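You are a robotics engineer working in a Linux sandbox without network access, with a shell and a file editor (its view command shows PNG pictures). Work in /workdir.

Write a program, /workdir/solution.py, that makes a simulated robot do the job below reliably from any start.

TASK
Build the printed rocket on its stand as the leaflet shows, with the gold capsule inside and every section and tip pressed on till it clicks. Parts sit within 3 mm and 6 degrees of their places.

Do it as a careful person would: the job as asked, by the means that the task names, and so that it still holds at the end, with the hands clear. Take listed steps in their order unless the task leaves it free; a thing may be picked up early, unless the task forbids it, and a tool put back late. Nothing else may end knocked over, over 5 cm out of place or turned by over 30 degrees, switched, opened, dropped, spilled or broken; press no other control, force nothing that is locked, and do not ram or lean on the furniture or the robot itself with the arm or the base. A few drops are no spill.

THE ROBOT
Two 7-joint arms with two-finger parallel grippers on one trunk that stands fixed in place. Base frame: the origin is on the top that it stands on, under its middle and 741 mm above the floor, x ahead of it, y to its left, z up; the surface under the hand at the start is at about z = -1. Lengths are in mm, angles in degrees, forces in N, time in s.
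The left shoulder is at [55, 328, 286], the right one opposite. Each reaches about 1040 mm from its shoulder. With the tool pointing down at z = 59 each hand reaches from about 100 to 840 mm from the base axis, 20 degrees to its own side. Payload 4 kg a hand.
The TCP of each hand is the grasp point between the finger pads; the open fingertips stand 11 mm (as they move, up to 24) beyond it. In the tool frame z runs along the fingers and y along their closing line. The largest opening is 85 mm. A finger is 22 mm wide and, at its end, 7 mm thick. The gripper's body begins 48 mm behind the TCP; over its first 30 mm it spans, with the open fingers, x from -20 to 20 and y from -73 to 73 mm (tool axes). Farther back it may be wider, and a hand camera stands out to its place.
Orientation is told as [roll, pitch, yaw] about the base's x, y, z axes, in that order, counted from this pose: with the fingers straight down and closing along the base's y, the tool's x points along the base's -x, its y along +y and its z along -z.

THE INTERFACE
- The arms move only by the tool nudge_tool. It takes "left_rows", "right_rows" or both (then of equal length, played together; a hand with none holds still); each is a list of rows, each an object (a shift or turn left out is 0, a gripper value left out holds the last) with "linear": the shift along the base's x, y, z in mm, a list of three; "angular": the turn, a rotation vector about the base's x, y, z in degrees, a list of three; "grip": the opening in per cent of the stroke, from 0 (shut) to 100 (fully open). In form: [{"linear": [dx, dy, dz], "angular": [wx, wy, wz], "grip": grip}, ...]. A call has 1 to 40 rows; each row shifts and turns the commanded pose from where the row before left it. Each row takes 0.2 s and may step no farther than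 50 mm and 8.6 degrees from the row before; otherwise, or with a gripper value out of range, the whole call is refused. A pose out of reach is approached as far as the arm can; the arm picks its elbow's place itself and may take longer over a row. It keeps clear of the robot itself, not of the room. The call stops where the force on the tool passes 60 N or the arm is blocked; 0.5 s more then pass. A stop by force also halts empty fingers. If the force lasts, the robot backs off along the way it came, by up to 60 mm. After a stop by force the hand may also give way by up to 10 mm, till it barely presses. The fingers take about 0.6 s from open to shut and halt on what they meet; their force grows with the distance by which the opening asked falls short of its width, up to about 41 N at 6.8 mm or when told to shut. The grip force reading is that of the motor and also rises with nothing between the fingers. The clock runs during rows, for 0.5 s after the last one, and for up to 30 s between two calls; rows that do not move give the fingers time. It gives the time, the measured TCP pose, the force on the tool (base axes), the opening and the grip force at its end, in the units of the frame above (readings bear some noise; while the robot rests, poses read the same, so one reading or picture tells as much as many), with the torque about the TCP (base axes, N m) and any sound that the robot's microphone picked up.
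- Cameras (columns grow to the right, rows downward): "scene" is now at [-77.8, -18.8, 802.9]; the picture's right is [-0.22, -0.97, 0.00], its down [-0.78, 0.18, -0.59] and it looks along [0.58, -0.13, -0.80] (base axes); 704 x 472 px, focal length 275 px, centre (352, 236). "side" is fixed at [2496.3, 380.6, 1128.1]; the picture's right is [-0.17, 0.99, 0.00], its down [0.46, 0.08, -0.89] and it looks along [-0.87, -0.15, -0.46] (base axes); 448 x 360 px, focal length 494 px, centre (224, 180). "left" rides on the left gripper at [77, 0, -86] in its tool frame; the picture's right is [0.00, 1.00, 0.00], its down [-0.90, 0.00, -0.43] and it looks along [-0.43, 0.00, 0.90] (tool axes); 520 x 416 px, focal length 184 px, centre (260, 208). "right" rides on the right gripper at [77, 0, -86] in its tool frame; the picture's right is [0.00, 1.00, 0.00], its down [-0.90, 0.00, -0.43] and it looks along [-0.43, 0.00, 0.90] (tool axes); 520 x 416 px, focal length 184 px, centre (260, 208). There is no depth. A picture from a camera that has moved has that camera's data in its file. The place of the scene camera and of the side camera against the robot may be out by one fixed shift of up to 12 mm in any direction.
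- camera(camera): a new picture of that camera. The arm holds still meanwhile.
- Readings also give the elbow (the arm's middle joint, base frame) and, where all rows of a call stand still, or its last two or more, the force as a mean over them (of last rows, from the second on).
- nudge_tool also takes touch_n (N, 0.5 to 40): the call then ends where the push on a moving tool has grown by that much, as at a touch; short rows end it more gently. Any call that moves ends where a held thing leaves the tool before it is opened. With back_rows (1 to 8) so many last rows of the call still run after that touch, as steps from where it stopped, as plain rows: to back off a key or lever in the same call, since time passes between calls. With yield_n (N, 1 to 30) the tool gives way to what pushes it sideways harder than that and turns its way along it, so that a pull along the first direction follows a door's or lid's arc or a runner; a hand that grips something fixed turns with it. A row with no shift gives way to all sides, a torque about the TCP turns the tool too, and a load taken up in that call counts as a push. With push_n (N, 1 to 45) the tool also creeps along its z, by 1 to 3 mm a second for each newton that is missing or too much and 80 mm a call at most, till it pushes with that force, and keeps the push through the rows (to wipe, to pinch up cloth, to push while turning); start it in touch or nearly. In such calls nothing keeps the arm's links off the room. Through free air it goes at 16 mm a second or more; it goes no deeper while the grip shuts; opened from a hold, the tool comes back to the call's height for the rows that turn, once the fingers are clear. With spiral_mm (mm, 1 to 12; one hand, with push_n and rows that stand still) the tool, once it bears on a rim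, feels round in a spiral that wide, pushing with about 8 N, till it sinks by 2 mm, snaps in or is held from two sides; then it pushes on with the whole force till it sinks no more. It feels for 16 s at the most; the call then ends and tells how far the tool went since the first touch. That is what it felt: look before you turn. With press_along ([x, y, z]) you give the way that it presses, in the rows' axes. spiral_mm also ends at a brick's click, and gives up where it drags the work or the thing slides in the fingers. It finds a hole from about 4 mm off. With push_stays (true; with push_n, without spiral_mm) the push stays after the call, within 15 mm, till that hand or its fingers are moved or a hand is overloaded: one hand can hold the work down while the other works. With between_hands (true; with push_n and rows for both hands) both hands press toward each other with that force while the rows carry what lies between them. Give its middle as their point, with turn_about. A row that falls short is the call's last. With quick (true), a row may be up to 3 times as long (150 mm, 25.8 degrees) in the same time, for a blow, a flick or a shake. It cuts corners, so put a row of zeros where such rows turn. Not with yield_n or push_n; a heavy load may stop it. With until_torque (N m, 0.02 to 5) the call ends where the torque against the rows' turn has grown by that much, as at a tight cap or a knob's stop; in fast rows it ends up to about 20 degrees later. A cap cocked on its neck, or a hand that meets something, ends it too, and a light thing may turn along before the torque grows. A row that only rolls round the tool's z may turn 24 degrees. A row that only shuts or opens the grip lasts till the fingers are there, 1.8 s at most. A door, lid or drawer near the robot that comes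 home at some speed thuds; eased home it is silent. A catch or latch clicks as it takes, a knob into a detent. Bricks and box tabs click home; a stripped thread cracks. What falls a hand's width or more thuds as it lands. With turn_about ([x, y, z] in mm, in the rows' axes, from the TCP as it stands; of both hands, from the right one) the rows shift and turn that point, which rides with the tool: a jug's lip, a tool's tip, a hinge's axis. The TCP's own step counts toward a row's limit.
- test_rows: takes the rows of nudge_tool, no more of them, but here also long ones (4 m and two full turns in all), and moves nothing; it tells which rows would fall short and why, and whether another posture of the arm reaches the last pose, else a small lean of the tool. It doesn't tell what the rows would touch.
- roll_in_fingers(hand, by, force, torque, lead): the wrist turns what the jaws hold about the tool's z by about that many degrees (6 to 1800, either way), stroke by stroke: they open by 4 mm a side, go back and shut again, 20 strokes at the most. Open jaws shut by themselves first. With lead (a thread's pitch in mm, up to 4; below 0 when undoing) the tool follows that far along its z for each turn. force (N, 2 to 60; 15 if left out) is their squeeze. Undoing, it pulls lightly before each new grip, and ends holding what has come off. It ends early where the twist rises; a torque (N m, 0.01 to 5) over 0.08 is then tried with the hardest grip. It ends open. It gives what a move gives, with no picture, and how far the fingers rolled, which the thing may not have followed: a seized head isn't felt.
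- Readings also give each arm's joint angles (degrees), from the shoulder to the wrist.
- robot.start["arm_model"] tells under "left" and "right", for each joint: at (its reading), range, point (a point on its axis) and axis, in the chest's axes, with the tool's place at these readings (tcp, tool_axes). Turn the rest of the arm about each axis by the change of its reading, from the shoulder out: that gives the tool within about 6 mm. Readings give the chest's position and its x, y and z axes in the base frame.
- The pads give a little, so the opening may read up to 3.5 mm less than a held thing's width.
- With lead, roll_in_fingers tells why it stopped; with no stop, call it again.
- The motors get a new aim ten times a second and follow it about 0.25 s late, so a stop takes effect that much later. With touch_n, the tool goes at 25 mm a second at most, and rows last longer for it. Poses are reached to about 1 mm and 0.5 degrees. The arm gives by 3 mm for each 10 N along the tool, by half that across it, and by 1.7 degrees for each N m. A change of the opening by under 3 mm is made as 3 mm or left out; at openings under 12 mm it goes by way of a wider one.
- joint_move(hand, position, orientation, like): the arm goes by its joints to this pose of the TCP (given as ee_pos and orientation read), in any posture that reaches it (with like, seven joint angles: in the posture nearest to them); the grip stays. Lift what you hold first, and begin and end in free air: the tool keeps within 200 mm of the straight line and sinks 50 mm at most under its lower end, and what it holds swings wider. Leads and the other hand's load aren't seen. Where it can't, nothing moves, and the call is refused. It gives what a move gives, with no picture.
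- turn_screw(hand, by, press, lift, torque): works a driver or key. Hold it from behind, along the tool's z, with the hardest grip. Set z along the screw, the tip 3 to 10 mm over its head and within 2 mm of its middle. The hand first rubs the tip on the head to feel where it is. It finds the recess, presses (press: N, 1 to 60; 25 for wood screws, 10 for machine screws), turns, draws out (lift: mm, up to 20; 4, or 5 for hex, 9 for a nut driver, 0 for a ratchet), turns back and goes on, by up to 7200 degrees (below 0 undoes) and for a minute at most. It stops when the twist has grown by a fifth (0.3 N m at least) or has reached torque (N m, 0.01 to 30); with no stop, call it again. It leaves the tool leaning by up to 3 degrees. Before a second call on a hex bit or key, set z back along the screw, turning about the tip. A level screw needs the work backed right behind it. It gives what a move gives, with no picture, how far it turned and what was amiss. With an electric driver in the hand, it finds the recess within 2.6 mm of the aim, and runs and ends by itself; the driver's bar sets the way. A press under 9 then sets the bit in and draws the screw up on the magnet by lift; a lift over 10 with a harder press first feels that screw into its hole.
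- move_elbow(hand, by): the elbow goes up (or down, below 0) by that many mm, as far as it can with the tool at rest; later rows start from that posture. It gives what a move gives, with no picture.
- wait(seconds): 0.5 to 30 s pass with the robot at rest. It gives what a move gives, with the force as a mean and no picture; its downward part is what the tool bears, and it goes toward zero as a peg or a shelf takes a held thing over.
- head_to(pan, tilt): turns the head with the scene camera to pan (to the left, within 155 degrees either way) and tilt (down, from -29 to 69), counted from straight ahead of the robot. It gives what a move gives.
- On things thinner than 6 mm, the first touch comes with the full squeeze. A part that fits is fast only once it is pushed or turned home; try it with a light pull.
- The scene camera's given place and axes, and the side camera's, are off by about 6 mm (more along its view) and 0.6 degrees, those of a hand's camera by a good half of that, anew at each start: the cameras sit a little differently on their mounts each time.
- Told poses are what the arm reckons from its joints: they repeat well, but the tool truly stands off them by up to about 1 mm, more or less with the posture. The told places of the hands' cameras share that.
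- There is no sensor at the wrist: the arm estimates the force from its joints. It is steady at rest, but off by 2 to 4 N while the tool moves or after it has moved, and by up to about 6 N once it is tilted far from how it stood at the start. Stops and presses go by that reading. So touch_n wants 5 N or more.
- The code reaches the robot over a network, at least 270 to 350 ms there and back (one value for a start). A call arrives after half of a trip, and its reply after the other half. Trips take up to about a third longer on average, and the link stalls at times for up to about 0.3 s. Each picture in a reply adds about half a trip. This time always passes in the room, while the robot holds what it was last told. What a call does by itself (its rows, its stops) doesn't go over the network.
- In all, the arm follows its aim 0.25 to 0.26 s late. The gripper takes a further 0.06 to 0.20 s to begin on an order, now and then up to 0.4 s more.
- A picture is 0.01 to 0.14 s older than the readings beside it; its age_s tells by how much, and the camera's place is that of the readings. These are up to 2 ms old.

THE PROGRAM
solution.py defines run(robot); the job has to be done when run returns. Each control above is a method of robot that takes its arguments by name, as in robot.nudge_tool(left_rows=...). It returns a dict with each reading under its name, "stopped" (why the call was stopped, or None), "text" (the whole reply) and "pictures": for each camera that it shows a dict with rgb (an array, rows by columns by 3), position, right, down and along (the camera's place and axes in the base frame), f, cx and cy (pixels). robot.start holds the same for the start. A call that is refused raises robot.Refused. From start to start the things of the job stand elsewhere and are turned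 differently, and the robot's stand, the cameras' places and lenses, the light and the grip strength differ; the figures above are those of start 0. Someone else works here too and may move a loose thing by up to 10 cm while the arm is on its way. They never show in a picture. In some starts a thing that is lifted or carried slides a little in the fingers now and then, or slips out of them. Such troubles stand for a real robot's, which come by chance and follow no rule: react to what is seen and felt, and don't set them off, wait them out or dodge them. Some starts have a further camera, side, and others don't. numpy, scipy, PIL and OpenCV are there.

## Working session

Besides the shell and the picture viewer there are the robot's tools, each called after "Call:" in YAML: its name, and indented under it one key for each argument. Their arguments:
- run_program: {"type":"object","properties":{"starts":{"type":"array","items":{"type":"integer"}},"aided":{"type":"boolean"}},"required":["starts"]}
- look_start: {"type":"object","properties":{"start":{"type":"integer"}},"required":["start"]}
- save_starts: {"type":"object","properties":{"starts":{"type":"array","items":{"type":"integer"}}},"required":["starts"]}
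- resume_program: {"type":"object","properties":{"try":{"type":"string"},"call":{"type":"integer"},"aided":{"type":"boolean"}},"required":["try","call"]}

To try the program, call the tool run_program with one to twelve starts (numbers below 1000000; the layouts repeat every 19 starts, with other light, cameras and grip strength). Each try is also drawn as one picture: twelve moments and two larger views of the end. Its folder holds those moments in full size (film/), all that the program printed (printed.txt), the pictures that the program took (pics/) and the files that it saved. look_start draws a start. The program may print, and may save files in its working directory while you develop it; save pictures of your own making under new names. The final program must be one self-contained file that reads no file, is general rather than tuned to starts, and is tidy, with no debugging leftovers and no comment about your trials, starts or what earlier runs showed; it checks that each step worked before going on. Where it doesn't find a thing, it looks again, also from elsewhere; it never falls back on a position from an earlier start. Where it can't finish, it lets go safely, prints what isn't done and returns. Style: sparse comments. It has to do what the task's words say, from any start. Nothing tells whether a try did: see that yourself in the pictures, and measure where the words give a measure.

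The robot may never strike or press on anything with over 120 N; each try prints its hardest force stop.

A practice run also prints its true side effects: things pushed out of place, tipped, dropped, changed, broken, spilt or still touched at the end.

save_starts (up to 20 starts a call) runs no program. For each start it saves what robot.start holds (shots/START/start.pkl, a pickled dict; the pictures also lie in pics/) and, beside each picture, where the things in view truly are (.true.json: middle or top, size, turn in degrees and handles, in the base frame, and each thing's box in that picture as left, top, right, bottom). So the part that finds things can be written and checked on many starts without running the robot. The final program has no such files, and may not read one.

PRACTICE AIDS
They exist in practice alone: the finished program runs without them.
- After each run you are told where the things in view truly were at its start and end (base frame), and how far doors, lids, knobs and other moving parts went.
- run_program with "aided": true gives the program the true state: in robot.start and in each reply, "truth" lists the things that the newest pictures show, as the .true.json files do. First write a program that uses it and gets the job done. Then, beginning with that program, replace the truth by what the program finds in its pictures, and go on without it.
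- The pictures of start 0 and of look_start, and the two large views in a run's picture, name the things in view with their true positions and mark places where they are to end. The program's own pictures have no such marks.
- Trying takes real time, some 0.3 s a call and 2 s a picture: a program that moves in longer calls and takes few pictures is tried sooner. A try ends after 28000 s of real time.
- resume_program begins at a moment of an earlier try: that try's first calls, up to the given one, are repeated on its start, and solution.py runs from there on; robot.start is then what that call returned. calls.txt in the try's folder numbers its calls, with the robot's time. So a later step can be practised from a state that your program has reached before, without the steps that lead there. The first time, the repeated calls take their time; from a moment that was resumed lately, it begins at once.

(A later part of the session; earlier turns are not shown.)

```bash
cd /workdir/dev/src; cat h_scene.py
```

```text
# ---------------------------------------------------------------- what stands where

def has_heading(body):
    return body.kind in ("stand", "tail", "fin") or abs(body.axis[2]) < 0.99


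class Scene(Sight):
    """The loose parts, the rocket so far and the scenery, as found in the hand cameras' pictures."""

    def __init__(self, mounts, shoulders):
        super().__init__(mounts)
        self.floor, self.loose, self.held, self.built, self.leaflet, self.racks = -4.0, [], [], [], [], []
        blocks = [np.vstack([disc(0, 0, 72, z) for z in (-10, 130)]), np.vstack([disc(0, 0, 30, 130), disc(-70, 0, 40, 900)])]
        for x, y, z in shoulders:
            blocks += [box((x - 60, x + 60), (y - 60, y + 60), (-10, 12)), np.vstack([disc(x, y, 50, h) for h in (0, z - 90)])]
        self.trunk, self.phantoms = Body(Shape(blocks=blocks), np.eye(4)), []

    def bodies(self):
        return [*self.loose, *self.built, *self.leaflet, *self.racks, self.trunk]

    def points(self, body, points):
        return apply(body.T, points * self.size_of(body))

    def middle(self, body):
        return self.points(body, body.shape.middle)

    def solids(self, bodies):
        return [self.points(body, skin) for body in bodies for skin in skins(body.shape)]

    def resting(self, kind, R, middle, lift=0.0):
        """The part with the axes R, lying on the table with its middle over the given point."""
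        shape = SHAPES[kind]
        p = middle - R @ shape.middle * self.scale
        p[2] = self.floor + (lift - (shape.corners @ R[2]).min() * (kind != "stand")) * self.scale
        return Body(kind, pose(p, R))

    def covered(self, view, bodies):
        return cv2.dilate(self.mask(view, [view.gripper, *view.held, *bodies]), np.ones((3, 3))) > 0

    def lookup(self, view, image, uv):
        at = np.clip(uv + 1.5, 0, view.size + 1).astype(int)
        return image[at[..., 1], at[..., 0]]

    def find_leaflet(self, views):
        paper = {v: np.pad(np.where(v.colours["white"], 1, -1 * v.colours["wood"]) * ~self.covered(v, []), 1) for v in views}
        places = lattice(range(100, 901, 25), range(-500, 501, 25), range(0, 360, 10))
        for gap in (20, 6):
            across, up = np.linspace(-190, 190, 7), (25, 70, 120)
            inner = [a * Y + b * SLOPE for a in across for b in (gap + 6, 70, 150, 270)]
            outer = [a * Y - (gap - 3) * X for a in across]
            for points, half in ((inner, 207 - gap), (outer, 213 + gap)):
                points += [a * Y + b * SLOPE for a in (half, -half) for b in up]
            signs = np.repeat([1 / len(inner), -1 / len(outer)], [len(inner), len(outer)])
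            points = np.array(inner + outer) @ np.swapaxes(rot(Z, places[:, 2]), 1, 2)
            points = np.float32(points + places[:, None] * (1, 1, 0) + self.floor * Z)
            score = sum(self.lookup(v, paper[v], self.project(v, points)) @ signs for v in views)
            x, y, yaw = places[score.argmax()]
            places = (x, y, yaw) + lattice(range(-30, 31, 3), range(-30, 31, 3), np.arange(-9, 9.1, 1.5))
        self.leaflet = [Body(LEAFLET, pose((x, y, self.floor), rot(Z, yaw)))] if score.max() > 0.25 * len(views) else []

    def wall_side(self):
        """The way to the wall that the leaflet backs on, and where that side of the table begins."""
        if not self.leaflet:
            return np.zeros(3), -np.inf
        way = np.round(unit(self.leaflet[0].T[:3, 0] ** 3))
        return way, min(self.leaflet[0].p @ way - 60, 430 if way[0] else 150)

    def evidence(self, view, kind, known):
        """Plus one where the part's colour shows unexplained, minus one where the part cannot be."""
        colour = COLOURS[kind]
        kin = next((k for k in ({"red", "orange", "gold", "yellow"}, {"white", "dark", None}) if colour in k), {colour})
        alike = [b for b in known if b in self.leaflet or COLOURS.get(b.kind) in kin]
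        shows = view.colours[colour]
        possible = shows | self.covered(view, known) | view.colours["shade"] & (colour == "white")
        return np.pad(np.int8(shows & ~self.covered(view, alike)) - ~possible, 1)

    def cover(self, view, body, evidence, shifts=np.zeros((1, 3))):
        """The areas (mm²) of the body's outline that speak for it and against it, at each of the shifts."""
        middle = self.middle(body)
        q = apply(inv(self.camera(view)), middle)
        if q[2] < 0.3 * norm(q) + 20:
            return np.zeros((2, len(shifts)))
        half, centre = int(1.3 * view.f * body.shape.radius * norm(q) / q[2] ** 2) + 2, view.pixels(q)
        origin = np.floor(centre) - half
        pixels = np.argwhere(self.mask(view, [body], 1, origin, np.full(2, 2 * half)))[:, ::-1] + origin
        stride = len(pixels) // 110 + 1
        votes = self.lookup(view, evidence, pixels[::stride] + (self.project(view, middle + shifts) - centre)[:, None])
        return np.array([(votes > 0).sum(1), (votes < 0).sum(1)]) * stride * q[2] ** 3 / norm(q) / view.f ** 2

    def rays(self, view, kind, evidence):
        """Lines of sight to the blobs that have about the part's size."""
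        shape, C = SHAPES[kind], self.camera(view)
        blobs = np.uint8(evidence[1:-1, 1:-1] > 0)
        if COLOURS[kind] in ("white", "dark"):
            blobs = cv2.morphologyEx(blobs, cv2.MORPH_OPEN, np.ones((4, 4)))
        _, _, stats, centres = cv2.connectedComponentsWithStats(blobs)
        for count, centre in zip(stats[1:, 4], centres[1:]):
            way = unit([*(centre - view.centre) / view.f, 1])
            ray = C[:3, :3] @ way
            reach = (self.floor + shape.middle[2] - C[2, 3]) / min(ray[2], -0.01)
            share = count * (reach / view.f) ** 2 * way[2] ** 3 / shape.radius ** 2
            spot = C[:3, 3] + reach * ray
            if ray[2] < -0.4 and 0.08 < share < 8 and -100 < spot[0] < 1150 and abs(spot[1]) < 700:
                yield reach / min(share, 0.7) ** 0.3, spot, ray

    def settle(self, body, evidence, known, reaches=(3, 2, 1.5), free=False):
        """A copy of a body fitted to the views, with its quality from 0 to 1; unless free, it keeps its height and tilt."""
        body, views = body.moved(body.T), self.best_views(self.middle(body), evidence)
        slack = [4, 4, 6, 12, 12, 12] if free else [4, 4, 0.2, 0, 0, 12 * has_heading(body)]
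        self.fit([(v, body) for v in views[:3]], {body: slack}, known + ([] if free else self.rack(body)), reaches)
        good, bad = sum((self.cover(v, body, evidence[v])[:, 0] for v in views), np.zeros(2))
        body.gain, body.quality = good - 0.5 * bad, body.score * min(1, 1.3 * good / (good + bad + 40), body.seen / 25)
        body.quality *= not self.ruled_out(self.middle(body))
        return body

    def ruled_out(self, spot):
        return self.trunk.shape.inside(spot[None], -5)[0] or any(norm(spot - p) < 25 for p in self.phantoms)

    def polish(self, body, evidence, known, free=False):
        """Fits again from nearby poses, for as long as that gives a better match."""
        steps = np.diag([3, 2.5, 4, 12, 12, 12] if free else [3, 2.5, 0, 0, 0, 5 * has_heading(body)])
        for _ in range(4):
            pivot = pose(self.middle(body), rot(Z, heading(body.T[:3, 0])))
            nearby = [pivot @ pose(s[:3], from_rotvec(s[3:])) @ inv(pivot) @ body.T for s in (*steps, *-steps) if s.any()]
            best = max((self.settle(body.moved(T), evidence, known, free=free) for T in nearby), key=lambda b: b.quality)
            if best.quality < body.quality + 0.015:
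                break
            body = best
        return body

    def best_views(self, spot, evidence):
        seeing = [v for v in evidence if self.lookup(v, evidence[v], self.project(v, spot + disc(0, 0, 6))).any()]
        return sorted(seeing, key=lambda v: norm(self.camera(v)[:3, 3] - spot))[:4]

    def guesses(self, kind, spot, ray, evidence):
        """Ways for the part to rest on that line of sight whose outlines cover its colour well."""
        views, bodies = self.best_views(spot, evidence), []
        steps = np.linspace(-1, 1, 19 if kind == "fin" else 11) * min(22, 0.6 * SHAPES[kind].radius)
        shifts = lattice(steps, steps, [0])
        for i, (R, lift) in enumerate([(np.eye(3), RACK_HEIGHT)] * (kind == "fin") + [(R, 0) for R in RESTS[kind]]):
            found, kept = {}, []
            for yaw in range(0, 360, 15) if kind == "fin" or abs(R[2, 2]) < 0.9 else [0]:
                body = self.resting(kind, rot(Z, yaw) @ R, spot, lift)
                body.T = shifted(body.T, (self.middle(body)[2] - spot[2]) * ray / ray[2] * (1, 1, 0))
                good, bad = sum((self.cover(v, body, evidence[v], shifts) for v in views), np.zeros((2, 1)))
                best = np.argmax(good - 0.8 * bad)
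                body.T, body.gain, body.usual = shifted(body.T, shifts[best]), good[best] - 0.5 * bad[best], i == 0
                found[yaw] = body
            for yaw in sorted(found, key=lambda y: -found[y].gain):
                if len(kept) < (5 if i == 0 else 2) and all(abs(wrap(yaw - y)) > 20 for y in kept):
                    kept.append(yaw)
            bodies += [found[yaw] for yaw in kept]
        most = max(b.gain for b in bodies)
        return [b for b in bodies if b.gain > max(0, 0.6 * most)]

    def outlined(self, kind, spot, evidence):
        """The upright part near spot whose edges meet the most contrast, for colours that stand out little from the table."""
        body, shifts = self.resting(kind, np.eye(3), spot), lattice(range(-18, 19, 2), range(-18, 19, 2), [0])
        total = np.zeros(len(shifts))
        for view in self.best_views(spot, evidence):
            points, normals, _ = self.visible_edges(view, body, [view.gripper])
            if len(points):
                uv = self.project(view, self.points(body, points[::2]) + shifts[:, None])
                across = normals[::2] * max(1, 1.3 * view.f / norm(self.camera(view)[:3, 3] - spot))
                inner, outer = (255 * view.sample(uv + d, view.light) ** (1 / GAMMA) for d in (-across, across))
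                total += np.minimum(norm((inner - outer) @ CONTRAST.T), 20).sum(1)
        body.T, body.usual = shifted(body.T, shifts[total.argmax()]), True
        return body

    def explain(self, kind, spot, ray, evidence, known):
        """The likeliest of the guesses after fitting their edges."""
        bodies, guesses = [], self.guesses(kind, spot, ray, evidence)
        if COLOURS[kind] in ("white", "yellow", "gold"):
            guesses.append(self.outlined(kind, spot, evidence))
        for guess in guesses:
            for spin in range(0, {"tail": 90, "stand": 180}.get(kind, 1), 15):
                if spin == 0 or bodies[-1].score > 0.3:
                    bodies.append(self.settle(guess.moved(guess.T @ turned(Z, spin)), evidence, known))
                    bodies[-1].quality -= 0.05 * (not guess.usual)
        most = max([b.gain for b in bodies] + [50])
        return max(bodies, key=lambda b: b.quality + 0.3 * b.gain / most, default=None)

    def rack(self, body):
        """The piece of the rack that a raised fin stands in."""
        raised = body.kind == "fin" and body.axis[2] > 0.98 and 2 < body.p[2] - self.floor < 8
        return [Body(RACK, body.T)] if raised else []

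    def sightings(self, kind, evidence):
        spots = []
        for _, spot, ray in sorted((r for v in evidence for r in self.rays(v, kind, evidence[v])), key=lambda r: r[0]):
            if all(norm(spot - s) > 12 for s in spots):
                spots.append(spot)
                yield spot, ray

    def find(self, kind, views, least=0.42, near=None):
        """A part of this kind other than the known ones, or None."""
        known, best = self.bodies(), None
        evidence = {v: self.evidence(v, kind, known) for v in views}
        for spot, ray in self.sightings(kind, evidence):
            if near is not None and norm((spot - near)[:2]) > 120:
                continue
            body = self.explain(kind, spot, ray, evidence, known)
            if body and kind == "fin":
                body = self.polish(body, evidence, known)
            if body and body.quality > least:
                best, least = body, body.quality
            if least > 0.58:
                break
        return best

    def examine(self, kind, spot, views, hints):
        """A part near spot that may lie on something or lean on it, from close views of several sides, or None."""
        known, plain = self.bodies(), self.find(kind, views, 0.35, spot)
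        if plain and norm((self.middle(plain) - self.built[0].p)[:2]) < 60 * self.scale:
            plain, hints = None, [*hints, plain.T]
        if len(views) < 2:
            return plain
        evidence = {v: self.evidence(v, kind, known) for v in views}
        places = lattice(range(-90, 91, 4), range(-90, 91, 4), range(2, 220, 4)) + (*spot[:2], self.floor)
        votes = sum(np.sqrt(self.lookup(v, cv2.GaussianBlur(np.float32(e > 0), (0, 0), 0.3 * SHAPES[kind].radius),
                                        self.project(v, places))) for v, e in evidence.items())
        guesses, shifts = [], lattice(*[(-6, -3, 0, 3, 6)] * 3)
        if not plain or plain.quality < 0.68:
            for R in Rotation.random(500 if kind == "fin" else 100, 0).as_matrix():
                body = Body(kind, pose(places[votes.argmax()] - R @ SHAPES[kind].middle * self.scale, R))
                good, bad = sum(self.cover(v, body, evidence[v], shifts) for v in views)
                body.T, body.gain = shifted(body.T, shifts[np.argmax(good - bad)]), max(good - bad)
                guesses.append(body)
        guesses = sorted(guesses, key=lambda b: -b.gain)[:16] + [Body(kind, T) for T in hints] + [plain] * bool(plain)
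        askew = max((self.settle(b, evidence, known, (7, 4, 3, 2, 1.5), True) for b in guesses), key=lambda b: b.quality)
        askew = self.polish(askew, evidence, known, True)
        sunk = self.points(askew, askew.shape.corners)[:, 2].min() < self.floor - 2
        return plain if sunk or askew.quality < max(0.42, plain.quality + 0.07 if plain else 0) else askew

    def missing(self):
        return [k for k in COLOURS for _ in range(COUNTS[k] - sum(b.kind == k for b in self.loose + self.held + self.built))]

    def find_missing(self, views, least=0.42):
        for kind in self.missing():
            body = self.find(kind, views, least)
            if body:
                self.loose.append(body)
                self.racks += self.rack(body)

    def forget_moved(self, view):
        for body in list(self.loose):
            known = [b for b in self.bodies() if b is not body]
            evidence = self.evidence(view, body.kind, known)
            good, bad = self.cover(view, body, evidence)[:, 0]
            if bad > max(2.5 * good, 0.3 * body.shape.radius ** 2) and self.settle(body, {view: evidence}, known).score < 0.45:
                self.loose.remove(body)

    def refresh(self, view):
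        self.forget_moved(view)
        self.find_missing([view], 0.55)

    def confirm(self, body, view, thorough):
        """Fits a loose part anew from close by; tells whether it lies about as was thought."""
        known, middle = [b for b in self.bodies() if b is not body], self.middle(body)
        evidence = {view: self.evidence(view, body.kind, known)}
        rocked = [self.resting(body.kind, rot(Z, heading(body.axis)) @ R, middle)
                  for R in RESTS[body.kind][:1 if body.kind == "tip" else 3] if 0.05 < abs(R[2, 2] - body.axis[2]) < 0.45]
        fits = [self.settle(b, evidence, known, r) for b in [body, *rocked] for r in ((3, 2, 1.5, 1.5), (7, 4, 2, 1.5, 1.5))]
        for other in fits[2:]:
            other.quality -= 0.08
        same = found = self.polish(max(fits, key=lambda b: b.quality), evidence, known)
        good, bad = self.cover(view, body, evidence[view])[:, 0]
        # A poor view that does not speak against a well-known pose leaves it as it is.
        if not thorough and same.quality < max(0.35, 0.7 * body.quality) and bad < 0.25 * good + 20:
            return True
        self.loose.remove(body)
        if same.quality < (0.7 if thorough else 0.5):
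            found = self.find(body.kind, [view], max(0.42, same.quality + 0.06)) or same
            if same.quality > 0.52 and abs(found.axis[2] - same.axis[2]) > 0.1 and same.gain > 0.7 * found.gain:
                found = same
        if found.quality < 0.35:
            return False
        turn = norm(to_rotvec(found.T[:3, :3] @ body.T[:3, :3].T))
        body.T, body.quality = found.T, found.quality
        self.loose.append(body)
        self.racks += self.rack(body)
        return norm(self.middle(body) - middle) < 6 and turn < 12

    def find_stand(self, views):
        """Finds the stand, and from it the table's height, the parts' scale and the camera's mount."""
        evidence, mounts = {v: self.evidence(v, "stand", self.bodies()) for v in views}, self.mounts
        guesses = [b for spot, ray in self.sightings("stand", evidence) for b in self.guesses("stand", spot, ray, evidence)]
        for stand in sorted(guesses, key=lambda b: -b.gain)[:4]:
            self.mounts, self.scale = dict(mounts), 1.0
            for reaches, least in (((12, 9, 6, 4, 3, 2), 0.25), ((6, 4, 3, 2, 1.5), 0.35)):
                if stand:
                    self.fit([(v, stand) for v in views], {stand: [8, 8, 4, 0, 0, 5]}, self.bodies(), reaches,
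                             camera=MOUNT_SPREAD, scale=0.06)
                    self.floor = stand.p[2]
                    stand = self.find("stand", views, least)
            if stand:
                self.built = [stand]
                return
        raise Failed("the stand was not found")
```

```bash
cd /workdir/dev/src; cat g_rig.py
```

```text
# ---------------------------------------------------------------- moving the robot

def tool_axes(yaw, lean=0.0):
    """Fingers down, closing level; a lean above zero points them toward the camera's side and raises it."""
    return rot(Z, yaw) @ rot(Y, lean) @ TOOL_DOWN


def spine(arm, q):
    """Points along the middle of the upper arm (7), the forearm (7) and the wrist and hand (6)."""
    p = arm.chain(q)[0]
    return np.concatenate([np.linspace(p[..., a, :], p[..., b, :], n, axis=-2)[..., skip:, :]
                           for a, b, n, skip in ((1, 3, 9, 2), (3, 5, 8, 1), (5, 7, 7, 1))], -2)


class Router:
    """Finds straight lines in joint space from start to goal along which clearance(postures) stays above zero."""

    def __init__(self, arm, start, goal, clearance, random):
        self.arm, self.start, self.goal, self.clearance, self.random = arm, start, goal, clearance, random
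        self.nodes, self.checked = [start, goal], {}
        self.least = np.minimum(clearance(np.array(self.nodes)) - 2, 0)

    def clear(self, q):
        nearness = np.clip(1 - norm(q[:, None] - self.nodes[:2]) / 90, 0, 1)
        return (self.clearance(q) >= (self.least * nearness).min(1)).all()

    @staticmethod
    def steps(a, b):
        return np.linspace(a, b, int(norm(a - b) / 3) + 2)

    def free(self, i, j):
        if (i, j) not in self.checked:
            q = self.steps(self.nodes[i], self.nodes[j])
            self.checked[i, j] = self.checked[j, i] = self.clear(q[::5]) and self.clear(q)
        return self.checked[i, j]

    def raised(self, spread):
        """Postures near the direct line with the tool lifted and drawn toward the middle of the table."""
        for t, rise, pull in itertools.product((0, 0.3, 0.5, 0.7, 1), (0, 40, 80, 150), (0, 0.25)):
            q = self.random.normal(self.start + t * (self.goal - self.start), spread)
            T = self.arm.tool(q)
            q = self.arm.solve(q, shifted(T, (1 + spread / 30) * (rise * Z + pull * (350 * X - T[:3, 3]) * (1, 1, 0))))
            if q is not None and min(norm(self.nodes - q)) > 1 and self.clear(q[None]):
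                yield q

    def grow(self, tree, toward):
        branch = tree[norm([b[-1] for b in tree] - toward).argmin()]
        q = self.steps(branch[-1], toward)
        for part in np.array_split(q[1:], len(q) // 8 + 1):
            if not self.clear(part):
                return False
            branch = [*branch, part[-1]]
            tree.append(branch)
        return True

    def explored(self):
        """Postures along a way on which two random trees, grown from its ends, have met."""
        trees = [[self.start]], [[self.goal]]
        for t, spread in self.random.uniform((0, 10), (1, 80), (1200, 2)):
            a, b = sorted(trees, key=len)
            count = len(a)
            self.grow(a, self.random.normal(self.start + t * (self.goal - self.start), spread))
            if len(a) > count and self.grow(b, a[-1][-1]):
                yield from a[-1][1:] + b[-1][1:-1]
                return

    def find(self):
        for more in ((), *map(self.raised, (0, 5, 10, 20)), self.explored(), self.explored()):
            self.nodes.extend(more)
            cost = norm(np.array(self.nodes)[:, None] - self.nodes) + 25
            for _ in range(1500):
                for edge in (e for e in self.checked if not self.checked[e]):
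                    cost[edge] = np.inf
                before = dijkstra(cost, indices=1, return_predecessors=True)[1]
                if before[0] < 0:
                    break
                path = [0]
                while path[-1] != 1:
                    path.append(before[path[-1]])
                if all(self.free(i, j) for i, j in zip(path, path[1:])):
                    return [self.nodes[i] for i in path[1:]]
        return None


class Rig:
    """The robot's controls, with collision-checked travel."""

    SPOKES = unit([(x, y, z) for x in (-1, 0, 1) for y in (-1, 0, 1) for z in (-1, 0) if x or y or z] + [Z])
    RADII = np.array([70] * 16 + [88, 88, 68, 40])

    def __init__(self, robot):
        self.robot, self.last = robot, robot.start
        chest = np.array(robot.start["chest position"])
        self.arms = {h: Arm(robot.start["arm_model"][h], chest) for h in HANDS}
        self.mounts, self.gains = {}, dict.fromkeys(HANDS, 1.0)
        for h in HANDS:
            model, picture = robot.start["arm_model"][h], robot.start["pictures"][h]
            tool = pose(model["tcp"] + chest, from_rotvec(to_rotvec(np.array(model["tool_axes"]).T)))
            self.mounts[h] = inv(tool) @ self.camera_pose(picture)
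            self.gains[h] = Sight(self.mounts).white_balance(self.view(h, picture))
        self.random = np.random.default_rng(0)
        self.snapped, self.parked, self.held_width, self.tried = False, {}, None, []
        self.aims, self.dead_ends = {h: self.tool(h) for h in HANDS}, {h: [] for h in HANDS}

    @staticmethod
    def camera_pose(picture):
        return pose(picture["position"], from_rotvec(to_rotvec(np.array([picture[k] for k in ("right", "down", "along")]).T)))

    def joints(self, hand):
        return np.array(self.last[hand + "_joint angles"])

    def tool(self, hand):
        turn = Rotation.from_euler("xyz", self.last[hand + "_orientation"], degrees=True)
        return pose(self.last[hand + "_ee_pos"], turn.as_matrix() @ TOOL_DOWN)

    def opening(self, hand):
        return float(np.clip(self.last[hand + "_opening"], 0, 85))

    def force(self, hand):
        return np.array(self.last.get(hand + "_mean force", self.last[hand + "_contact_force"]))

    def view(self, hand, picture):
        return View(hand, picture, self.camera_pose(picture) @ inv(self.mounts[hand]), self.opening(hand), self.gains[hand])

    def look(self, hand):
        return self.view(hand, self.robot.camera(camera=hand)["pictures"][hand])

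    def note(self, hand, reply, aim):
        """Takes in a move's reply; gives why the move was cut short, or None."""
        self.last = reply
        stopped = reply["stopped"] or next((line for line in reply["text"].split("\n") if line.startswith("stopped")), None)
        self.aims[hand] = self.tool(hand) if stopped else aim
        self.snapped |= any(word in str(reply.get("heard", "")) for word in ("snap", "click"))
        if self.held_width and (self.opening(hand) < 0.5 * self.held_width or "left the tool" in str(stopped)):
            self.held_width = None
            raise Failed("it slipped out of the fingers")
        return stopped

    def line(self, hand, T, step=30.0, settle=0, ease=0, **options):
        """A straight move to the tool pose T; ease sets a slow start and settle adds rows of rest."""
        start = self.aims[hand]
        shift, turn = T[:3, 3] - start[:3, 3], to_rotvec(T[:3, :3] @ start[:3, :3].T)
        n = int(np.clip(np.ceil((1 + ease) * max(norm(shift) / step, norm(turn) / 7)), 1, 40 - settle))
        rows = [{"linear": (shift * k).tolist(), "angular": (turn * k).tolist()}
                for k in np.diff(np.linspace(0, 1, n + 1) ** (1 + ease))]
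        return self.note(hand, self.robot.nudge_tool(**{hand + "_rows": rows + [{}] * settle}, **options), T)

    def shift(self, hand, by, step=30.0, **options):
        return self.line(hand, shifted(self.aims[hand], by), step, **options)

    def grip(self, hand, opening):
        rows = [{"grip": min(100.0, opening / 0.85)}]
        self.note(hand, self.robot.nudge_tool(**{hand + "_rows": rows}), self.aims[hand])

    def give(self, hand):
        """The matrix that takes a force on the tool to the distance by which the arm yields."""
        points, axes, R = self.arms[hand].chain(self.joints(hand))
        levers = np.cross(axes, points[7] - points[:7])
        return R @ np.diag([0.15, 0.15, 0.3]) @ R.T + 5e-7 * levers.T @ levers

    def lower(self, hand, T, step=2.0, touch=6):
        """Goes gently down to the tool pose T, feeling twice at a touch; gives the height by which it falls short."""
        for _ in range(2):
            if not self.line(hand, T, step, settle=1, touch_n=touch):
                break
        return self.tool(hand)[2, 3] - T[2, 3]

    def push(self, hand, along, most, unloaded):
        """Pushes down on the upright through the tool pose along, harder and harder, till it clicks; gives how far it sank."""
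        height = self.tool(hand)[2, 3]
        for force in [*np.linspace(0, most, int(most / 5) + 2)[1:], most]:
            now, aim = self.tool(hand), self.aims[hand]
            shift = 0.55 * (along - now)[:3, 3] * (1, 1, 0) - self.give(hand) @ (force * Z + unloaded - self.force(hand))
            if self.snapped or self.line(hand, pose(aim[:3, 3] + shift, (along @ inv(now) @ aim)[:3, :3]), 3, settle=3):
                break
        self.line(hand, shifted(along, (self.tool(hand) - along)[2, 3] * Z), 6, settle=1)
        return height - self.tool(hand)[2, 3]

    def unload(self, hand):
        if norm((self.tool(hand) - self.aims[hand])[:3, 3]) > 1.3:
            self.line(hand, self.tool(hand), 6, settle=1)

    def other_spine(self, hand, parked):
        other = HANDS[hand == "right"]
        return spine(self.arms[other], self.parked[other] if parked and other in self.parked else self.joints(other))

    def arm_clearance(self, hand, q, space, parked=True):
        """Room left (mm) between the arm in postures q and the table's things, the walls and the robot itself."""
        arm = self.arms[hand]
        line = spine(arm, q)
        skin = (line[:, :17, None] + 52 * self.SPOKES).reshape(len(q), -1, 3)
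        column = np.linspace(arm.shoulder * (1, 1, 0), arm.shoulder, 5)
        own = np.concatenate([line[:, :5], np.broadcast_to(column, (len(q), 5, 3))], 1)
        return np.min([space.above(skin, 3) - 8, space.within(skin),
                       ((norm(line[:, :, None] - self.other_spine(hand, parked)) - self.RADII).min(2) - self.RADII).min(1),
                       (norm(line[:, 15:, None] - own[:, None]).min(2) - self.RADII[15:]).min(1) - 48], 0)

    def posture(self, hand, T, space, lift=0.0, leeway=0):
        """The cost of the best way to hold the tool at T and to raise it by lift, and that raised posture."""
        arm, top = self.arms[hand], shifted(T, lift * Z)
        q, raised = arm.postures(T), arm.postures(top)
        if not len(q) or not len(raised):
            return np.inf, None
        margin = np.minimum(arm.margin(q), arm.margin(raised))
        now = self.joints(hand)
        keep = (margin > 5 - 2 * leeway) & (abs(q - raised).max(1) < 75)
        keep &= (q[:, 1] * now[1] > 0) & ((now[1] > 0) | (q[:, 2] * now[2] >= 0))
        keep &= abs((q - now)[:, 0] - (q - now)[:, 2]) < 180
        for end in self.dead_ends[hand]:
            keep &= abs(raised - end).max(1) > 30
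        if not keep.any():
            return np.inf, None
        q, margin = q[keep], margin[keep]
        room = np.minimum(self.arm_clearance(hand, q, space), self.arm_clearance(hand, raised[keep], space))
        cost = (np.maximum(0, 25 - margin) + 0.1 * abs(np.tile(arm.SWIVELS, 4))[keep] + 0.06 * abs(q[:, 4])
                + 0.6 * np.maximum(0, 18 - abs(q[:, 5])) + 0.25 * np.maximum(0, 25 - room) + 1e3 * (room < -5 - 10 * leeway)
                + 0.04 * abs(q - now).max(1) + 0.04 * abs(q - now)[:, 2])
        for i in np.argsort(cost)[:3]:
            low = arm.solve(q[i], T) if cost[i] < 1e3 else None
            high = None if low is None else arm.solve(low, top)
            if high is not None:
                both = np.array([low, high])
                if arm.margin(both).min() > 6 - 2 * leeway and self.arm_clearance(hand, both, space).min() > -10 * leeway:
                    return cost[i], high
        return np.inf, None

    def clearance(self, hand, q, space, load):
        points, _, R = self.arms[hand].chain(q)
        skin = points[:, 7:] + load @ np.swapaxes(R, 1, 2)
        return np.min([self.arm_clearance(hand, q, space, False), space.headroom(skin), space.within(skin[:, ::3]),
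                       10 * (self.arms[hand].margin(q) - 3)], 0)

    def swing(self, hand, q, splits=5):
        """One straight line in joint space, in pieces short enough for the robot to keep to it; tells whether it got there."""
        start, T = self.joints(hand), self.arms[hand].tool(q)
        track = self.arms[hand].chain(np.linspace(start, q, 12))[0][:, 7]
        size, sink = abs(q - start).max(), track[[0, -1], 2].min() - track[:, 2].min()
        if size < 95 and sink < 30 and norm(track - np.linspace(track[0], track[-1], 12)).max() < 130:
            angles = Rotation.from_matrix(T[:3, :3] @ TOOL_DOWN.T).as_euler("xyz", degrees=True)
            try:
                stopped = self.note(hand, self.robot.joint_move(hand=hand, position=T[:3, 3].tolist(),
                                                                orientation=angles.tolist(), like=q.tolist()), T)
            except self.robot.Refused:
                stopped = self.line(hand, T) if size < 10 else False
            if stopped:
                raise Failed(stopped)
            if stopped is None:
                return True
        return splits > 0 and all(self.swing(hand, end, splits - 1) for end in ((start + q) / 2, q))

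    def travel(self, hand, goal, space, held=()):
        load = np.vstack([*hand_points(round(self.opening(hand))), *held])
        clearance = functools.partial(self.clearance, hand, space=space, load=load)
        route = Router(self.arms[hand], self.joints(hand), goal, clearance, self.random).find()
        if not route or not all(self.swing(hand, q) for q in route):
            self.dead_ends[hand].append(goal)
            raise Failed(f"no free way for the {hand} arm")

    def duck(self, hand):
        """Draws a high elbow straight in toward the middle, from under whatever juts out of a wall."""
        arm, q, highest = self.arms[hand], self.joints(hand), Space.CEILING - 55
        T, elbow = arm.tool(q), arm.chain(q)[0][3]
        if elbow[2] > highest + 3:
            options = np.vstack([arm.postures(shifted(T, d)) for d in lattice(range(-40, 81, 20), range(-60, 61, 20), [0])])
            e = arm.chain(options)[0][:, 3]
            bad = (e[:, 2] > highest) | (abs(e[:, 1]) > abs(elbow[1])) | (options[:, 1] * q[1] < 0) | (arm.margin(options) < 5)
            cost = abs(e[:, 0] - elbow[0]) + 0.5 * abs(options - q).max(1) + 1e3 * bad
            if cost.min() < 100:
                self.swing(hand, options[cost.argmin()])
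```

```bash
cd /workdir/dev/src; cat a_base.py b_shape.py c_parts.py
```

```text
"""Builds the model rocket on its stand. Lengths are in mm, angles in degrees, forces in N."""
import collections
import functools
import itertools
import warnings

import cv2
import numpy as np
from scipy import ndimage
from scipy.sparse.csgraph import dijkstra
from scipy.spatial import ConvexHull, cKDTree
from scipy.spatial.transform import Rotation

warnings.filterwarnings("ignore", message="Gimbal lock")

X, Y, Z = np.eye(3)
HANDS = ("right", "left")
TOOL_DOWN = np.diag([-1.0, 1.0, -1.0])


class Failed(Exception):
    """A step that could not be done."""


class Lost(Failed):
    """A part that is nowhere to be seen."""


def unit(v):
    v = np.asarray(v, float)
    return v / np.maximum(np.linalg.norm(v, axis=-1, keepdims=True), 1e-12)


def norm(v):
    return np.linalg.norm(v, axis=-1)


def lattice(*axes):
    return np.array(list(itertools.product(*axes)), float)


def wrap(angle, period=360.0):
    return (angle + period / 2) % period - period / 2


def rot(axis, degrees):
    x, y, z = axis
    k = np.array([[0, -z, y], [z, 0, -x], [-y, x, 0.0]])
    a = np.radians(degrees)[..., None, None]
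    return np.eye(3) + np.sin(a) * k + (1 - np.cos(a)) * (k @ k)


def from_rotvec(v):
    return Rotation.from_rotvec(v, degrees=True).as_matrix()


def to_rotvec(R):
    return Rotation.from_matrix(R).as_rotvec(degrees=True)


def angle_between(a, b):
    return np.degrees(np.arccos(np.clip(np.sum(unit(a) * unit(b), -1), -1, 1)))


def heading(v):
    return np.degrees(np.arctan2(v[1], v[0]))


def pose(p=(0, 0, 0), R=np.eye(3)):
    T = np.eye(4)
    T[:3, :3], T[:3, 3] = R, p
    return T


def inv(T):
    return pose(-T[:3, :3].T @ T[:3, 3], T[:3, :3].T)


def apply(T, points):
    return np.asarray(points, float) @ T[:3, :3].T + T[:3, 3]


def shifted(T, d):
    return pose(T[:3, 3] + d, T[:3, :3])


def turned(axis, degrees):
    return pose(R=rot(axis, degrees))


# ---------------------------------------------------------------- shapes

def box(x, y, z):
    return [(a, b, c) for a in x for b in y for c in z]


def segment(a, b, spacing=1.5):
    a, b = np.array(a, float), np.array(b, float)
    n = max(2, int(norm(b - a) / spacing + 0.37))
    t = np.linspace(0, 1, 2 * n + 1)[1::2, None]
    return a + t * (b - a), np.tile(unit(b - a), (n, 1))


def ring(r, z, x=0.0, y=0.0):
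    a = np.linspace(0, 2 * np.pi, int(np.clip(3 * r + 0.37, 20, 120)), endpoint=False)
    c, s = np.cos(a), np.sin(a)
    return np.stack([x + r * c, y + r * s, z + 0 * a], 1), np.stack([-s, c, 0 * a], 1)


class Shape:
    """A union of lathed bodies (x, y, [(radius, height), ...]) and convex blocks, with further drawn edges."""

    def __init__(self, lathes=(), blocks=(), marks=()):
        self.lathes = [(np.array([x, y, 0.0]), np.array(p, float)) for x, y, p in lathes]
        self.hulls = [ConvexHull(np.array(b, float)) for b in blocks]
        edges, self.pieces, self.flanks, self.bends = list(marks), [h.points for h in self.hulls], [], []
        for c, p in self.lathes:
            way = unit(np.diff(np.vstack([(0, p[0, 1]), p, (0, p[-1, 1])]), axis=0))
            for (r, z), a, b in zip(p, way, way[1:]):
                q, t = ring(r, z, *c[:2])
                if a @ b >= 0.9:
                    self.bends.append((q, t, np.array([np.cross(t, Z) * dz - Z * dr for dr, dz in (a, b)])))
                elif r > 2:
                    edges.append((q, t))
            steps = [i + 1 for i in range(len(p) - 1) if p[i, 1] == p[i + 1, 1]]
            for part in np.split(p, steps):
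                self.pieces.append(np.vstack([ring(1, 0)[0] * r + c + z * Z for r, z in part]))
                self.pieces[-1] = np.vstack([self.pieces[-1]] + [ring(r, z, *c[:2])[0] for r, z in part if r > 8])
                for a, b in zip(part, part[1:]):
                    if b[1] - a[1] > 1.6:
                        q, t = segment((a[0], 0, a[1]), (b[0], 0, b[1]))
                        self.flanks.append(np.column_stack([np.tile(c[:2], (len(q), 1)), q[:, ::2], t[:, 0] / t[:, 2]]))
        for h in self.hulls:
            for i, (tri, near) in enumerate(zip(h.simplices, h.neighbors)):
                edges += [segment(*h.points[np.delete(tri, k)]) for k, j in enumerate(near)
                          if j > i and h.equations[i, :3] @ h.equations[j, :3] < 0.95]
        self.points, self.tangents = (np.vstack(e) for e in zip(*edges))
        self.planes = [np.unique(h.equations.round(5), axis=0) for h in self.hulls]
        self.corners = np.vstack(self.pieces)
        self.low, self.high = self.corners.min(0), self.corners.max(0)
        self.middle, self.radius = (self.low + self.high) / 2, norm(self.high - self.low) / 2

    def edges(self, eye):
        """Edge points and their tangents, with the outline of the round flanks as seen from eye."""
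        points, tangents = [self.points], [self.tangents]
        for q, t, normals in self.bends:
            turns_away = np.sum(normals * (eye - q), 2).prod(0) < 0
            points.append(q[turns_away])
            tangents.append(t[turns_away])
        if self.flanks:
            x, y, r, z, slope = np.vstack(self.flanks).T
            c = (r + slope * (eye[2] - z)) / np.maximum(np.hypot(eye[0] - x, eye[1] - y), 1e-6)
            for side in (1, -1):
                a = np.arctan2(eye[1] - y, eye[0] - x) + side * np.arccos(np.clip(c, -1, 1))
                points.append(np.stack([x + r * np.cos(a), y + r * np.sin(a), z], 1)[abs(c) < 1])
                tangents.append(unit(np.stack([slope * np.cos(a), slope * np.sin(a), 1 + 0 * a], 1))[abs(c) < 1])
        return np.vstack(points), np.vstack(tangents)

    def inside(self, q, depth):
        hit = np.zeros(len(q), bool)
        for c, p in self.lathes:
            r = np.minimum(*(np.interp(q[:, 2] + d, p[:, 1], p[:, 0], 0, 0) for d in (depth, -depth)))
            hit |= np.hypot(q[:, 0] - c[0], q[:, 1] - c[1]) < r - depth
        for e in self.planes:
            hit |= (q @ e[:, :3].T + e[:, 3]).max(1) < -depth
        return hit

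    def hides(self, points, eye, depth=0.25):
        way = unit(eye - points)
        with np.errstate(divide="ignore", invalid="ignore"):
            t = np.sort([(self.low + min(depth, 0) - points) / way, (self.high - min(depth, 0) - points) / way], 0)
        a, b = np.maximum(np.nanmax(t[0], 1), 0.8), np.minimum(np.nanmin(t[1], 1), norm(eye - points))
        hidden = a < b
        t = a[hidden, None] + (b - a)[hidden, None] * np.linspace(0, 1, 28) ** 1.6
        q = points[hidden, None] + way[hidden, None] * t[..., None]
        hidden[hidden] = self.inside(q.reshape(-1, 3), depth).reshape(t.shape).any(1)
        return hidden


def section(height, radius=22, peg=11, peg_height=8, bevel=0.7, marks=()):
    top = height + peg_height
    return Shape([(0, 0, [(radius - bevel, 0), (radius, bevel), (radius, height - bevel), (radius - bevel, height),
                          (peg, height), (peg, top - 1.2), (peg - 1.2, top)])],
                 marks=[ring(peg + 1, 0), *marks])


def cone(shank, height, radii, hole):
    return Shape([(0, 0, [(radii[0], 0), *zip(radii, np.linspace(shank, height, len(radii)))])], marks=[ring(hole, 0)])


def slot_edges():
    path = np.array([(21.9, 0, 6), (21.9, 2.3, 6), (21.9, 2.3, 50), (17.8, 2.3, 50), (17.8, 4.3, 50), (13.2, 4.3, 50),
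                     (13.2, 0, 50)])
    paths = [path * (1, side, 1) @ rot(Z, turn).T for turn in (0, 90, 180, 270) for side in (1, -1)]
    return [segment(a, b, 1.2) for p in paths for a, b in zip(p, p[1:])]


PIN = 38.5 / 2 ** 0.5
SHAPES = {
    "stand": Shape([(0, 0, [(62, 1), (62, 9.8), (60, 12), (18, 12), (18, 20.9), (16.9, 22)]),
                    *[(k, k, [(9, 12), (9, 21), (8, 22), (5, 22), (5, 37), (4, 38)]) for k in (PIN, -PIN)]],
                   [box((-8, 8), (-8, 8), (22, 34.4)) + box((-6.4, 6.4), (-6.4, 6.4), (36,))]),
    "tail": section(50, bevel=0.01, marks=slot_edges()),
    "fin": Shape(blocks=[box((0, 4), (-4, 4), (0, 43.5)),
                         box((4, 46.5), (-2, 2), (0, 20)) + box((4, 20.5), (-2, 2), (43.5,))]),
    "collar": section(13),
    "booster": section(62, 11, 6, 7, 0.4),
    "tip": cone(7, 27.3, [11, 10.85, 10.3, 9.1, 7.1, 4.4, 0.8], 6.6),
    "tank": section(36),
    "band": section(13),
    "cabin": section(26, marks=[ring(7.7, 34)]),
    "capsule": Shape([(0, 0, [(6.35, 0), (7.15, 0.8), (7.15, 19), (3.8, 24)])]),
    "nose": cone(14, 55.7, [22, 21.7, 20.1, 17.2, 13.2, 7.8, 1.2], 11.6),
}
COLOURS = {"stand": "dark", "nose": "red", "fin": "red", "tank": "blue", "booster": "orange", "tip": "green",
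           "band": "yellow", "capsule": "gold", "collar": "dark", "tail": "white", "cabin": "white"}
COUNTS = {**dict.fromkeys(COLOURS, 1), "fin": 4, "booster": 2, "tip": 2}
TILTS = {"stand": [0], "capsule": [0, 90], "tip": [114, 94, 0], "nose": [92, 113, 0], "fin": [0, -90],
         "collar": [0, 81, 90, 180], "band": [0, 81, 90, 180]}
RESTS = {kind: [rot(Y, tilt) for tilt in TILTS.get(kind, (0, 90, 180))] for kind in COLOURS}
RESTS["tail"][1] = rot(Y, 90) @ rot(Z, 45)
RESTS["fin"] += [rot(Y, 2.7) @ rot(X, a) for a in (90, -90)]
# Per part: the top of the flank that can be held, and how much of that flank has to stay free to seat it.
FLANKS = {"tail": (50, 26), "collar": (13, 1.5), "tank": (36, 10), "band": (13, 1.5), "cabin": (26, 4),
          "booster": (62, 48), "capsule": (19, 10), "tip": (11, -0.5), "nose": (22, 1.5), "fin": (43.5, 17)}
RACK_HEIGHT = 4.2
RACK = Shape(blocks=[box((-5, 53), (-21, 21), (-4, 0.5)), box((7, 44), (-7, 7), (0, 10))])
SLOPE = rot(Y, -60) @ X
LEAFLET = Shape(blocks=[box((-8, 215), (-222, 222), (0,)) + box((152, 165), (-222, 222), (272,))])
MOUNT_SPREAD = [4, 4, 6, 0.4, 0.4, 0.4]
FAINT_EDGE = {"capsule": 4.5}
GRIPPER_TINT = np.array([1.13, 1, 0.82])
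GAMMA = 2.2
CONTRAST = np.array([[0.3, 0.5, 0.2], [0.8, -0.8, 0], [0.35, 0.35, -0.7]])


def fingertip(opening):
    """How far the fingertips stand beyond the TCP."""
    return np.sqrt(57.15 ** 2 - (opening / 2 - 5.4) ** 2) - 32.5


@functools.lru_cache(None)
def gripper(opening):
    end, blocks = fingertip(opening), [box((-38, 38), (-38, 38), (-130, -75)) + box((-18, 18), (-30, 30), (-48,))]
    for side in (1, -1):
        pad, back, outer, knuckle = side * (opening / 2 + np.array([0, 7, 13, 27]))
        blocks += [box((-11, 11), (pad, back), (end - 38, end)) + box((-9, 9), (outer,), (end - 38, end - 6)),
                   box((-14, 14), (pad + 3 * side, knuckle), (end - 50, end - 38))
                   + box((-20, 20), (8 * side, 68 * side), (-85, -75))]
    return Shape(blocks=blocks)
```

```bash
cd /workdir/dev/src; cat d_fit.py
```

```text
# ---------------------------------------------------------------- fitting shapes to pictures

class Body:
    """A shape at a pose, in the base frame or, while a hand holds it, in that tool's frame."""

    def __init__(self, kind, T, hand=None):
        self.kind, self.T, self.hand = kind, T, hand
        self.shape = SHAPES[kind] if isinstance(kind, str) else kind
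        self.score = self.seen = self.gain = self.quality = 0.0
        self.sure = self.inspected = False

    @property
    def p(self):
        return self.T[:3, 3]

    @property
    def axis(self):
        return self.T[:3, 2]

    def moved(self, T):
        return Body(self.kind, T, self.hand)


class View:
    def __init__(self, hand, picture, tool, opening, gains=1.0):
        self.hand, self.tool, self.opening, self.gains = hand, tool, round(opening), gains
        self.f, self.centre = picture["f"], np.array([picture["cx"], picture["cy"]]) - 0.5
        self.rgb = np.ascontiguousarray(picture["rgb"], np.uint8)
        self.size = np.array(self.rgb.shape[1::-1])
        self.drift, self.held, self.gripper = np.zeros(3), [], Body(gripper(self.opening), np.eye(4), hand)

    def pixels(self, q):
        return self.centre + self.f * q[..., :2] / np.maximum(q[..., 2:], 1e-3)

    def colours(self):
        """Which pixels have each colour, judged against the table around them."""
        smooth = cv2.GaussianBlur(np.float32(self.rgb / 255), (0, 0), 0.7)
        hsv = cv2.cvtColor(np.float32(np.minimum(smooth * self.gains, 1)), cv2.COLOR_RGB2HSV)
        hue, sat, val = wrap(hsv[..., 0] - 120) + 120, hsv[..., 1], hsv[..., 2]
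        wood = (hue > 8) & (hue < 70) & (sat > 0.2) & (sat < 0.66) & (val > 0.45)
        table = np.where(wood[..., None], hsv, np.median(hsv[wood], 0) if wood.any() else (0, 0.4, 0.8))[2::4, 2::4]
        table_sat, table_val = (cv2.resize(cv2.medianBlur(np.uint8(255 * table[..., k]), 25), self.size) / 255 for k in (1, 2))
        glaring = (smooth[..., 0] > 0.93) & (hue < np.median(table[..., 0]) - 18)
        vivid, reddish = sat > table_sat + 0.12, (hue > -25) & (hue < 22) & (sat > np.where(glaring, 0.2, 0.46))
        return {"red": ndimage.binary_dilation(reddish & (hue < 14), iterations=2, mask=reddish),
                "orange": (hue > 13) & (hue < 34) & vivid,
                "gold": (hue > 26) & (hue < 52) & vivid, "yellow": (hue > 30) & (hue < 60) & vivid,
                "green": (hue > 80) & (hue < 175) & (sat > 0.28), "blue": (hue > 190) & (hue < 250) & (sat > 0.26),
                "white": (sat < table_sat - 0.08) & (val > 0.55 * table_val),
                "dark": val < np.select([sat < 0.15, sat < 0.33, ~vivid], [0.7, 0.55, 0.33]) * table_val,
                "shade": val < 0.72 * table_val, "wood": wood}

    def light(self):
        return np.float32(self.rgb / 255) ** GAMMA

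    @staticmethod
    def sample(uv, image):
        uv = uv.astype(np.float32)
        return np.maximum(cv2.remap(image, uv[..., 0], uv[..., 1], cv2.INTER_CUBIC, borderMode=cv2.BORDER_REPLICATE), 0)


class Sight:
    """The hand cameras' true mounts and the parts' common scale, and the fits that use and refine them."""

    def __init__(self, mounts):
        self.mounts, self.scale = dict(mounts), 1.0

    def camera(self, view):
        return shifted(view.tool @ self.mounts[view.hand], view.drift)

    def project(self, view, points):
        return view.pixels(apply(inv(self.camera(view)), points))

    def size_of(self, body):
        return self.scale if isinstance(body.kind, str) else 1.0

    def to_camera(self, view, body):
        """The matrix that takes the shape's own points into the camera's frame."""
        M = inv(self.mounts[view.hand] if body.hand else self.camera(view)) @ body.T
        M[:3, :3] *= self.size_of(body)
        return M

    def mask(self, view, bodies, zoom=1, origin=(0, 0), size=None):
        image = np.zeros((view.size if size is None else size)[::-1] * zoom, np.uint8)
        for body in bodies:
            M = self.to_camera(view, body)
            for piece in body.shape.pieces:
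                q = apply(M, piece)
                ahead, behind = q[q[:, 2] > 10, None], q[q[:, 2] <= 10]
                if len(ahead):
                    cuts = ahead + (behind - ahead) * (ahead[..., 2:] - 10) / (ahead - behind)[..., 2:]
                    uv = (view.pixels(np.hstack([ahead, cuts]).reshape(-1, 3)) - origin + 0.5) * zoom - 0.5
                    cv2.fillConvexPoly(image, cv2.convexHull(np.int32(np.clip(uv, -2e4, 2e4) * 16)), 1, shift=4)
        return image

    def white_balance(self, view):
        """Gains that take out the camera's colour cast, judged by how it shows the gripper."""
        pixels = view.rgb[ndimage.binary_erosion(self.mask(view, [view.gripper]), iterations=4)]
        cast = np.log((pixels + 0.5) / GRIPPER_TINT).mean(0)
        return np.exp(0.72 * (cast.mean() - cast))

    def visible_edges(self, view, body, others):
        """Visible edge points (shape frame), their picture normals and which of them lie on the outline."""
        M = self.to_camera(view, body)
        eye = np.linalg.inv(M)[:3, 3]
        points, tangents = body.shape.edges(eye)
        q = apply(M, points)
        uv = view.pixels(q)
        along = view.pixels(q + tangents @ M[:3, :3].T * 0.1) - uv
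        keep = (q[:, 2] > 10) & (uv > 4).all(1) & (uv < view.size - 5).all(1) & (norm(along) > 0.02 * view.f / q[:, 2])
        keep[keep] = ~body.shape.hides(points[keep], eye)
        for other in others:
            if other is not body and keep.any() and other.hand in (None, view.hand):
                N = self.to_camera(view, other)
                a, b = apply(M, body.shape.middle), apply(N, other.shape.middle)
                if norm(unit(a) - unit(b)) < 1.3 * (body.shape.radius / norm(a) + other.shape.radius / norm(b)):
                    N = np.linalg.inv(N)
                    exact = other.hand == body.hand and isinstance(other.kind, str)
                    keep[keep] = ~other.shape.hides(apply(N, q[keep]), N[:3, 3], 0.25 if exact else -1.2)
        points, uv, normals = points[keep], uv[keep], unit(along[keep]) @ np.array([[0, 1], [-1, 0]])
        if len(points) < 3:
            return points[:0], normals[:0], np.zeros(0, bool)
        origin = np.floor(uv.min(0)) - 3
        mask = self.mask(view, [body], 4, origin, np.int32(uv.max(0) - origin + 4))
        plus, minus = (mask[tuple(np.int32((uv + d * normals - origin + 0.5) * 4).T[::-1])] for d in (0.6, -0.6))
        normals[plus > minus] *= -1
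        outline = plus != minus
        pairs = cKDTree(uv).query_pairs(3.0, output_type="ndarray")
        i, j = np.vstack([pairs, pairs[:, ::-1]]).T
        gap = abs(np.sum((uv[j] - uv[i]) * normals[i], 1))
        crowded = np.zeros(len(uv), bool)
        crowded[i[(abs(np.sum(normals[i] * normals[j], 1)) > 0.9) & (gap < 2.2) & outline[j]]] = True
        keep = outline | ~crowded
        return points[keep], normals[keep], outline[keep]

    def match(self, view, body, edges, reach):
        """Finds each edge in the picture along its normal; gives the pixels found and their weights."""
        points, normals, outline = edges
        uv = view.pixels(apply(self.to_camera(view, body), points))
        steps = np.arange(-reach - 1.5, reach + 1.6, 0.5)
        line = uv[:, None] + steps[:, None] * normals[:, None]
        side = (normals @ np.array([[0, 1], [-1, 0]]))[:, None]
        profile = sum(view.sample(line + k * side, view.light) for k in (-0.9, 0, 0.9)) / 3
        strength, shown = (norm(ndimage.gaussian_filter1d((p[:, 2:] - p[:, :-2]) @ CONTRAST.T, 0.8, axis=1))
                           for p in (255 * profile, 255 * profile ** (1 / GAMMA)))
        a, b, c = strength[:, :-2], strength[:, 1:-1], strength[:, 2:]
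        at = steps[2:-2] + 0.25 * np.clip((a - c) / np.minimum(a - 2 * b + c, -1e-6), -1, 1)
        peaks = np.where((b >= a) & (b > c), shown[:, 1:-1], 0)
        if COLOURS[body.kind] not in ("white", "dark"):
            own = np.minimum(view.sample(line, np.float32(view.colours[COLOURS[body.kind]])), 1)
            peaks[outline] *= np.minimum((0.5 + 0.75 * own[:, :-4]) * (1 - 0.5 * own[:, 4:]), 1)[outline]
        rows, best = np.arange(len(uv)), np.argmax(peaks * np.exp(-0.5 * (at / (0.8 * reach)) ** 2), 1)
        peak = peaks[rows, best]
        weight = peak ** 2 / (peak ** 2 + FAINT_EDGE.get(body.kind, 9) ** 2) * np.where(outline, 1.0, 0.5)
        return uv + at[rows, best, None] * normals, weight

    @staticmethod
    def shares(body, normals):
        """What each edge point counts toward the score; the short ends of a fin seen edge-on count for more."""
        share = ((normals @ normals.T) ** 8).sum(1) ** -0.6 if body.kind == "fin" else np.ones(len(normals))
        return share / share.mean()

    def fit(self, pairs, slack, others=(), reaches=(5, 3, 2, 1.5, 1.5), camera=None, scale=0.0, drift=0, swell=0.08):
        """Moves bodies onto their edges in the (view, body) pairs.

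        slack gives the prior spread of each free body, or tuple of bodies that move as one: three shifts and three turns.
        camera (six spreads), scale, drift and swell free the mount, the parts' scale, each view's place and the outlines' width.
        """
        views = list(dict.fromkeys(v for v, _ in pairs))
        slack = {key if isinstance(key, tuple) else (key,): spread for key, spread in slack.items()}
        spreads = {**slack, **{v: np.ones(3) * drift for v in views if drift}, "scale": [scale], "swell": [swell]}
        if camera is not None:
            spreads["camera"] = camera
        ends = np.cumsum([len(s) for s in spreads.values()])
        slot = {key: slice(e - len(s), e) for (key, s), e in zip(spreads.items(), ends)}
        prior = 1 / np.maximum(np.concatenate(list(spreads.values())), 1e-5) ** 2
        total = np.zeros(len(prior))
        for reach in reaches:
            found = []
            for view, body in pairs:
                edges = self.visible_edges(view, body, [*others, view.gripper])
                if len(edges[0]):
                    found.append((view, body, edges, *self.match(view, body, edges, reach), self.shares(body, edges[1])))
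            for _ in range(3):
                H, g, tally = np.diag(prior), -prior * total, {b: np.array([0, 1e-9]) for _, b in pairs}
                for view, body, (points, normals, outline), seen, weight, share in found:
                    M = self.to_camera(view, body)
                    q = apply(M, points)
                    miss = np.sum((seen - view.pixels(q)) * normals, 1) - total[slot["swell"]] * outline
                    pull = view.f / q[:, 2:] * np.column_stack([normals, -np.sum(normals * q[:, :2], 1) / q[:, 2]])
                    C = (self.mounts[view.hand] if body.hand else self.camera(view))[:3, :3]
                    J = np.zeros((len(q), len(prior)))
                    for group in slack:
                        if body in group:
                            lever = q - self.to_camera(view, group[0])[:3, 3]
                            J[:, slot[group]] = np.hstack([pull @ C.T, np.radians(np.cross(lever, pull) @ C.T)])
                    if camera is not None:
                        J[:, slot["camera"]] = -np.hstack([pull, np.radians(np.cross(q, pull))])
                    if drift and not body.hand:
                        J[:, slot[view]] = -pull @ C.T
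                    if isinstance(body.kind, str):
                        J[:, slot["scale"]] = np.sum((q - M[:3, 3]) * pull, 1, keepdims=True) / self.scale
                    J[:, slot["swell"]] = outline[:, None]
                    w = weight / (1 + (miss / (0.3 * reach)) ** 2) ** 2
                    H += J.T @ (J * w[:, None]) / 0.6
                    g += J.T @ (w * miss) / 0.6
                    tally[body] += share @ (weight * np.exp(-0.5 * (miss / 0.6) ** 2)), share @ np.where(outline, 1, 0.5)
                step = np.linalg.solve(H, g)
                total += step
                for key, s in slot.items():
                    if isinstance(key, tuple):
                        move = pose(key[0].p + step[s][:3], from_rotvec(step[s][3:])) @ pose(-key[0].p)
                        for body in key:
                            body.T = move @ body.T
                    elif isinstance(key, View):
                        key.drift = key.drift + step[s]
                    elif key == "camera":
                        hand = views[0].hand
                        self.mounts[hand] = self.mounts[hand] @ pose(step[s][:3], from_rotvec(step[s][3:]))
                    elif key == "scale":
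                        self.scale += step[s][0]
        for body, (good, count) in tally.items():
            body.score, body.seen = good / count, count
```

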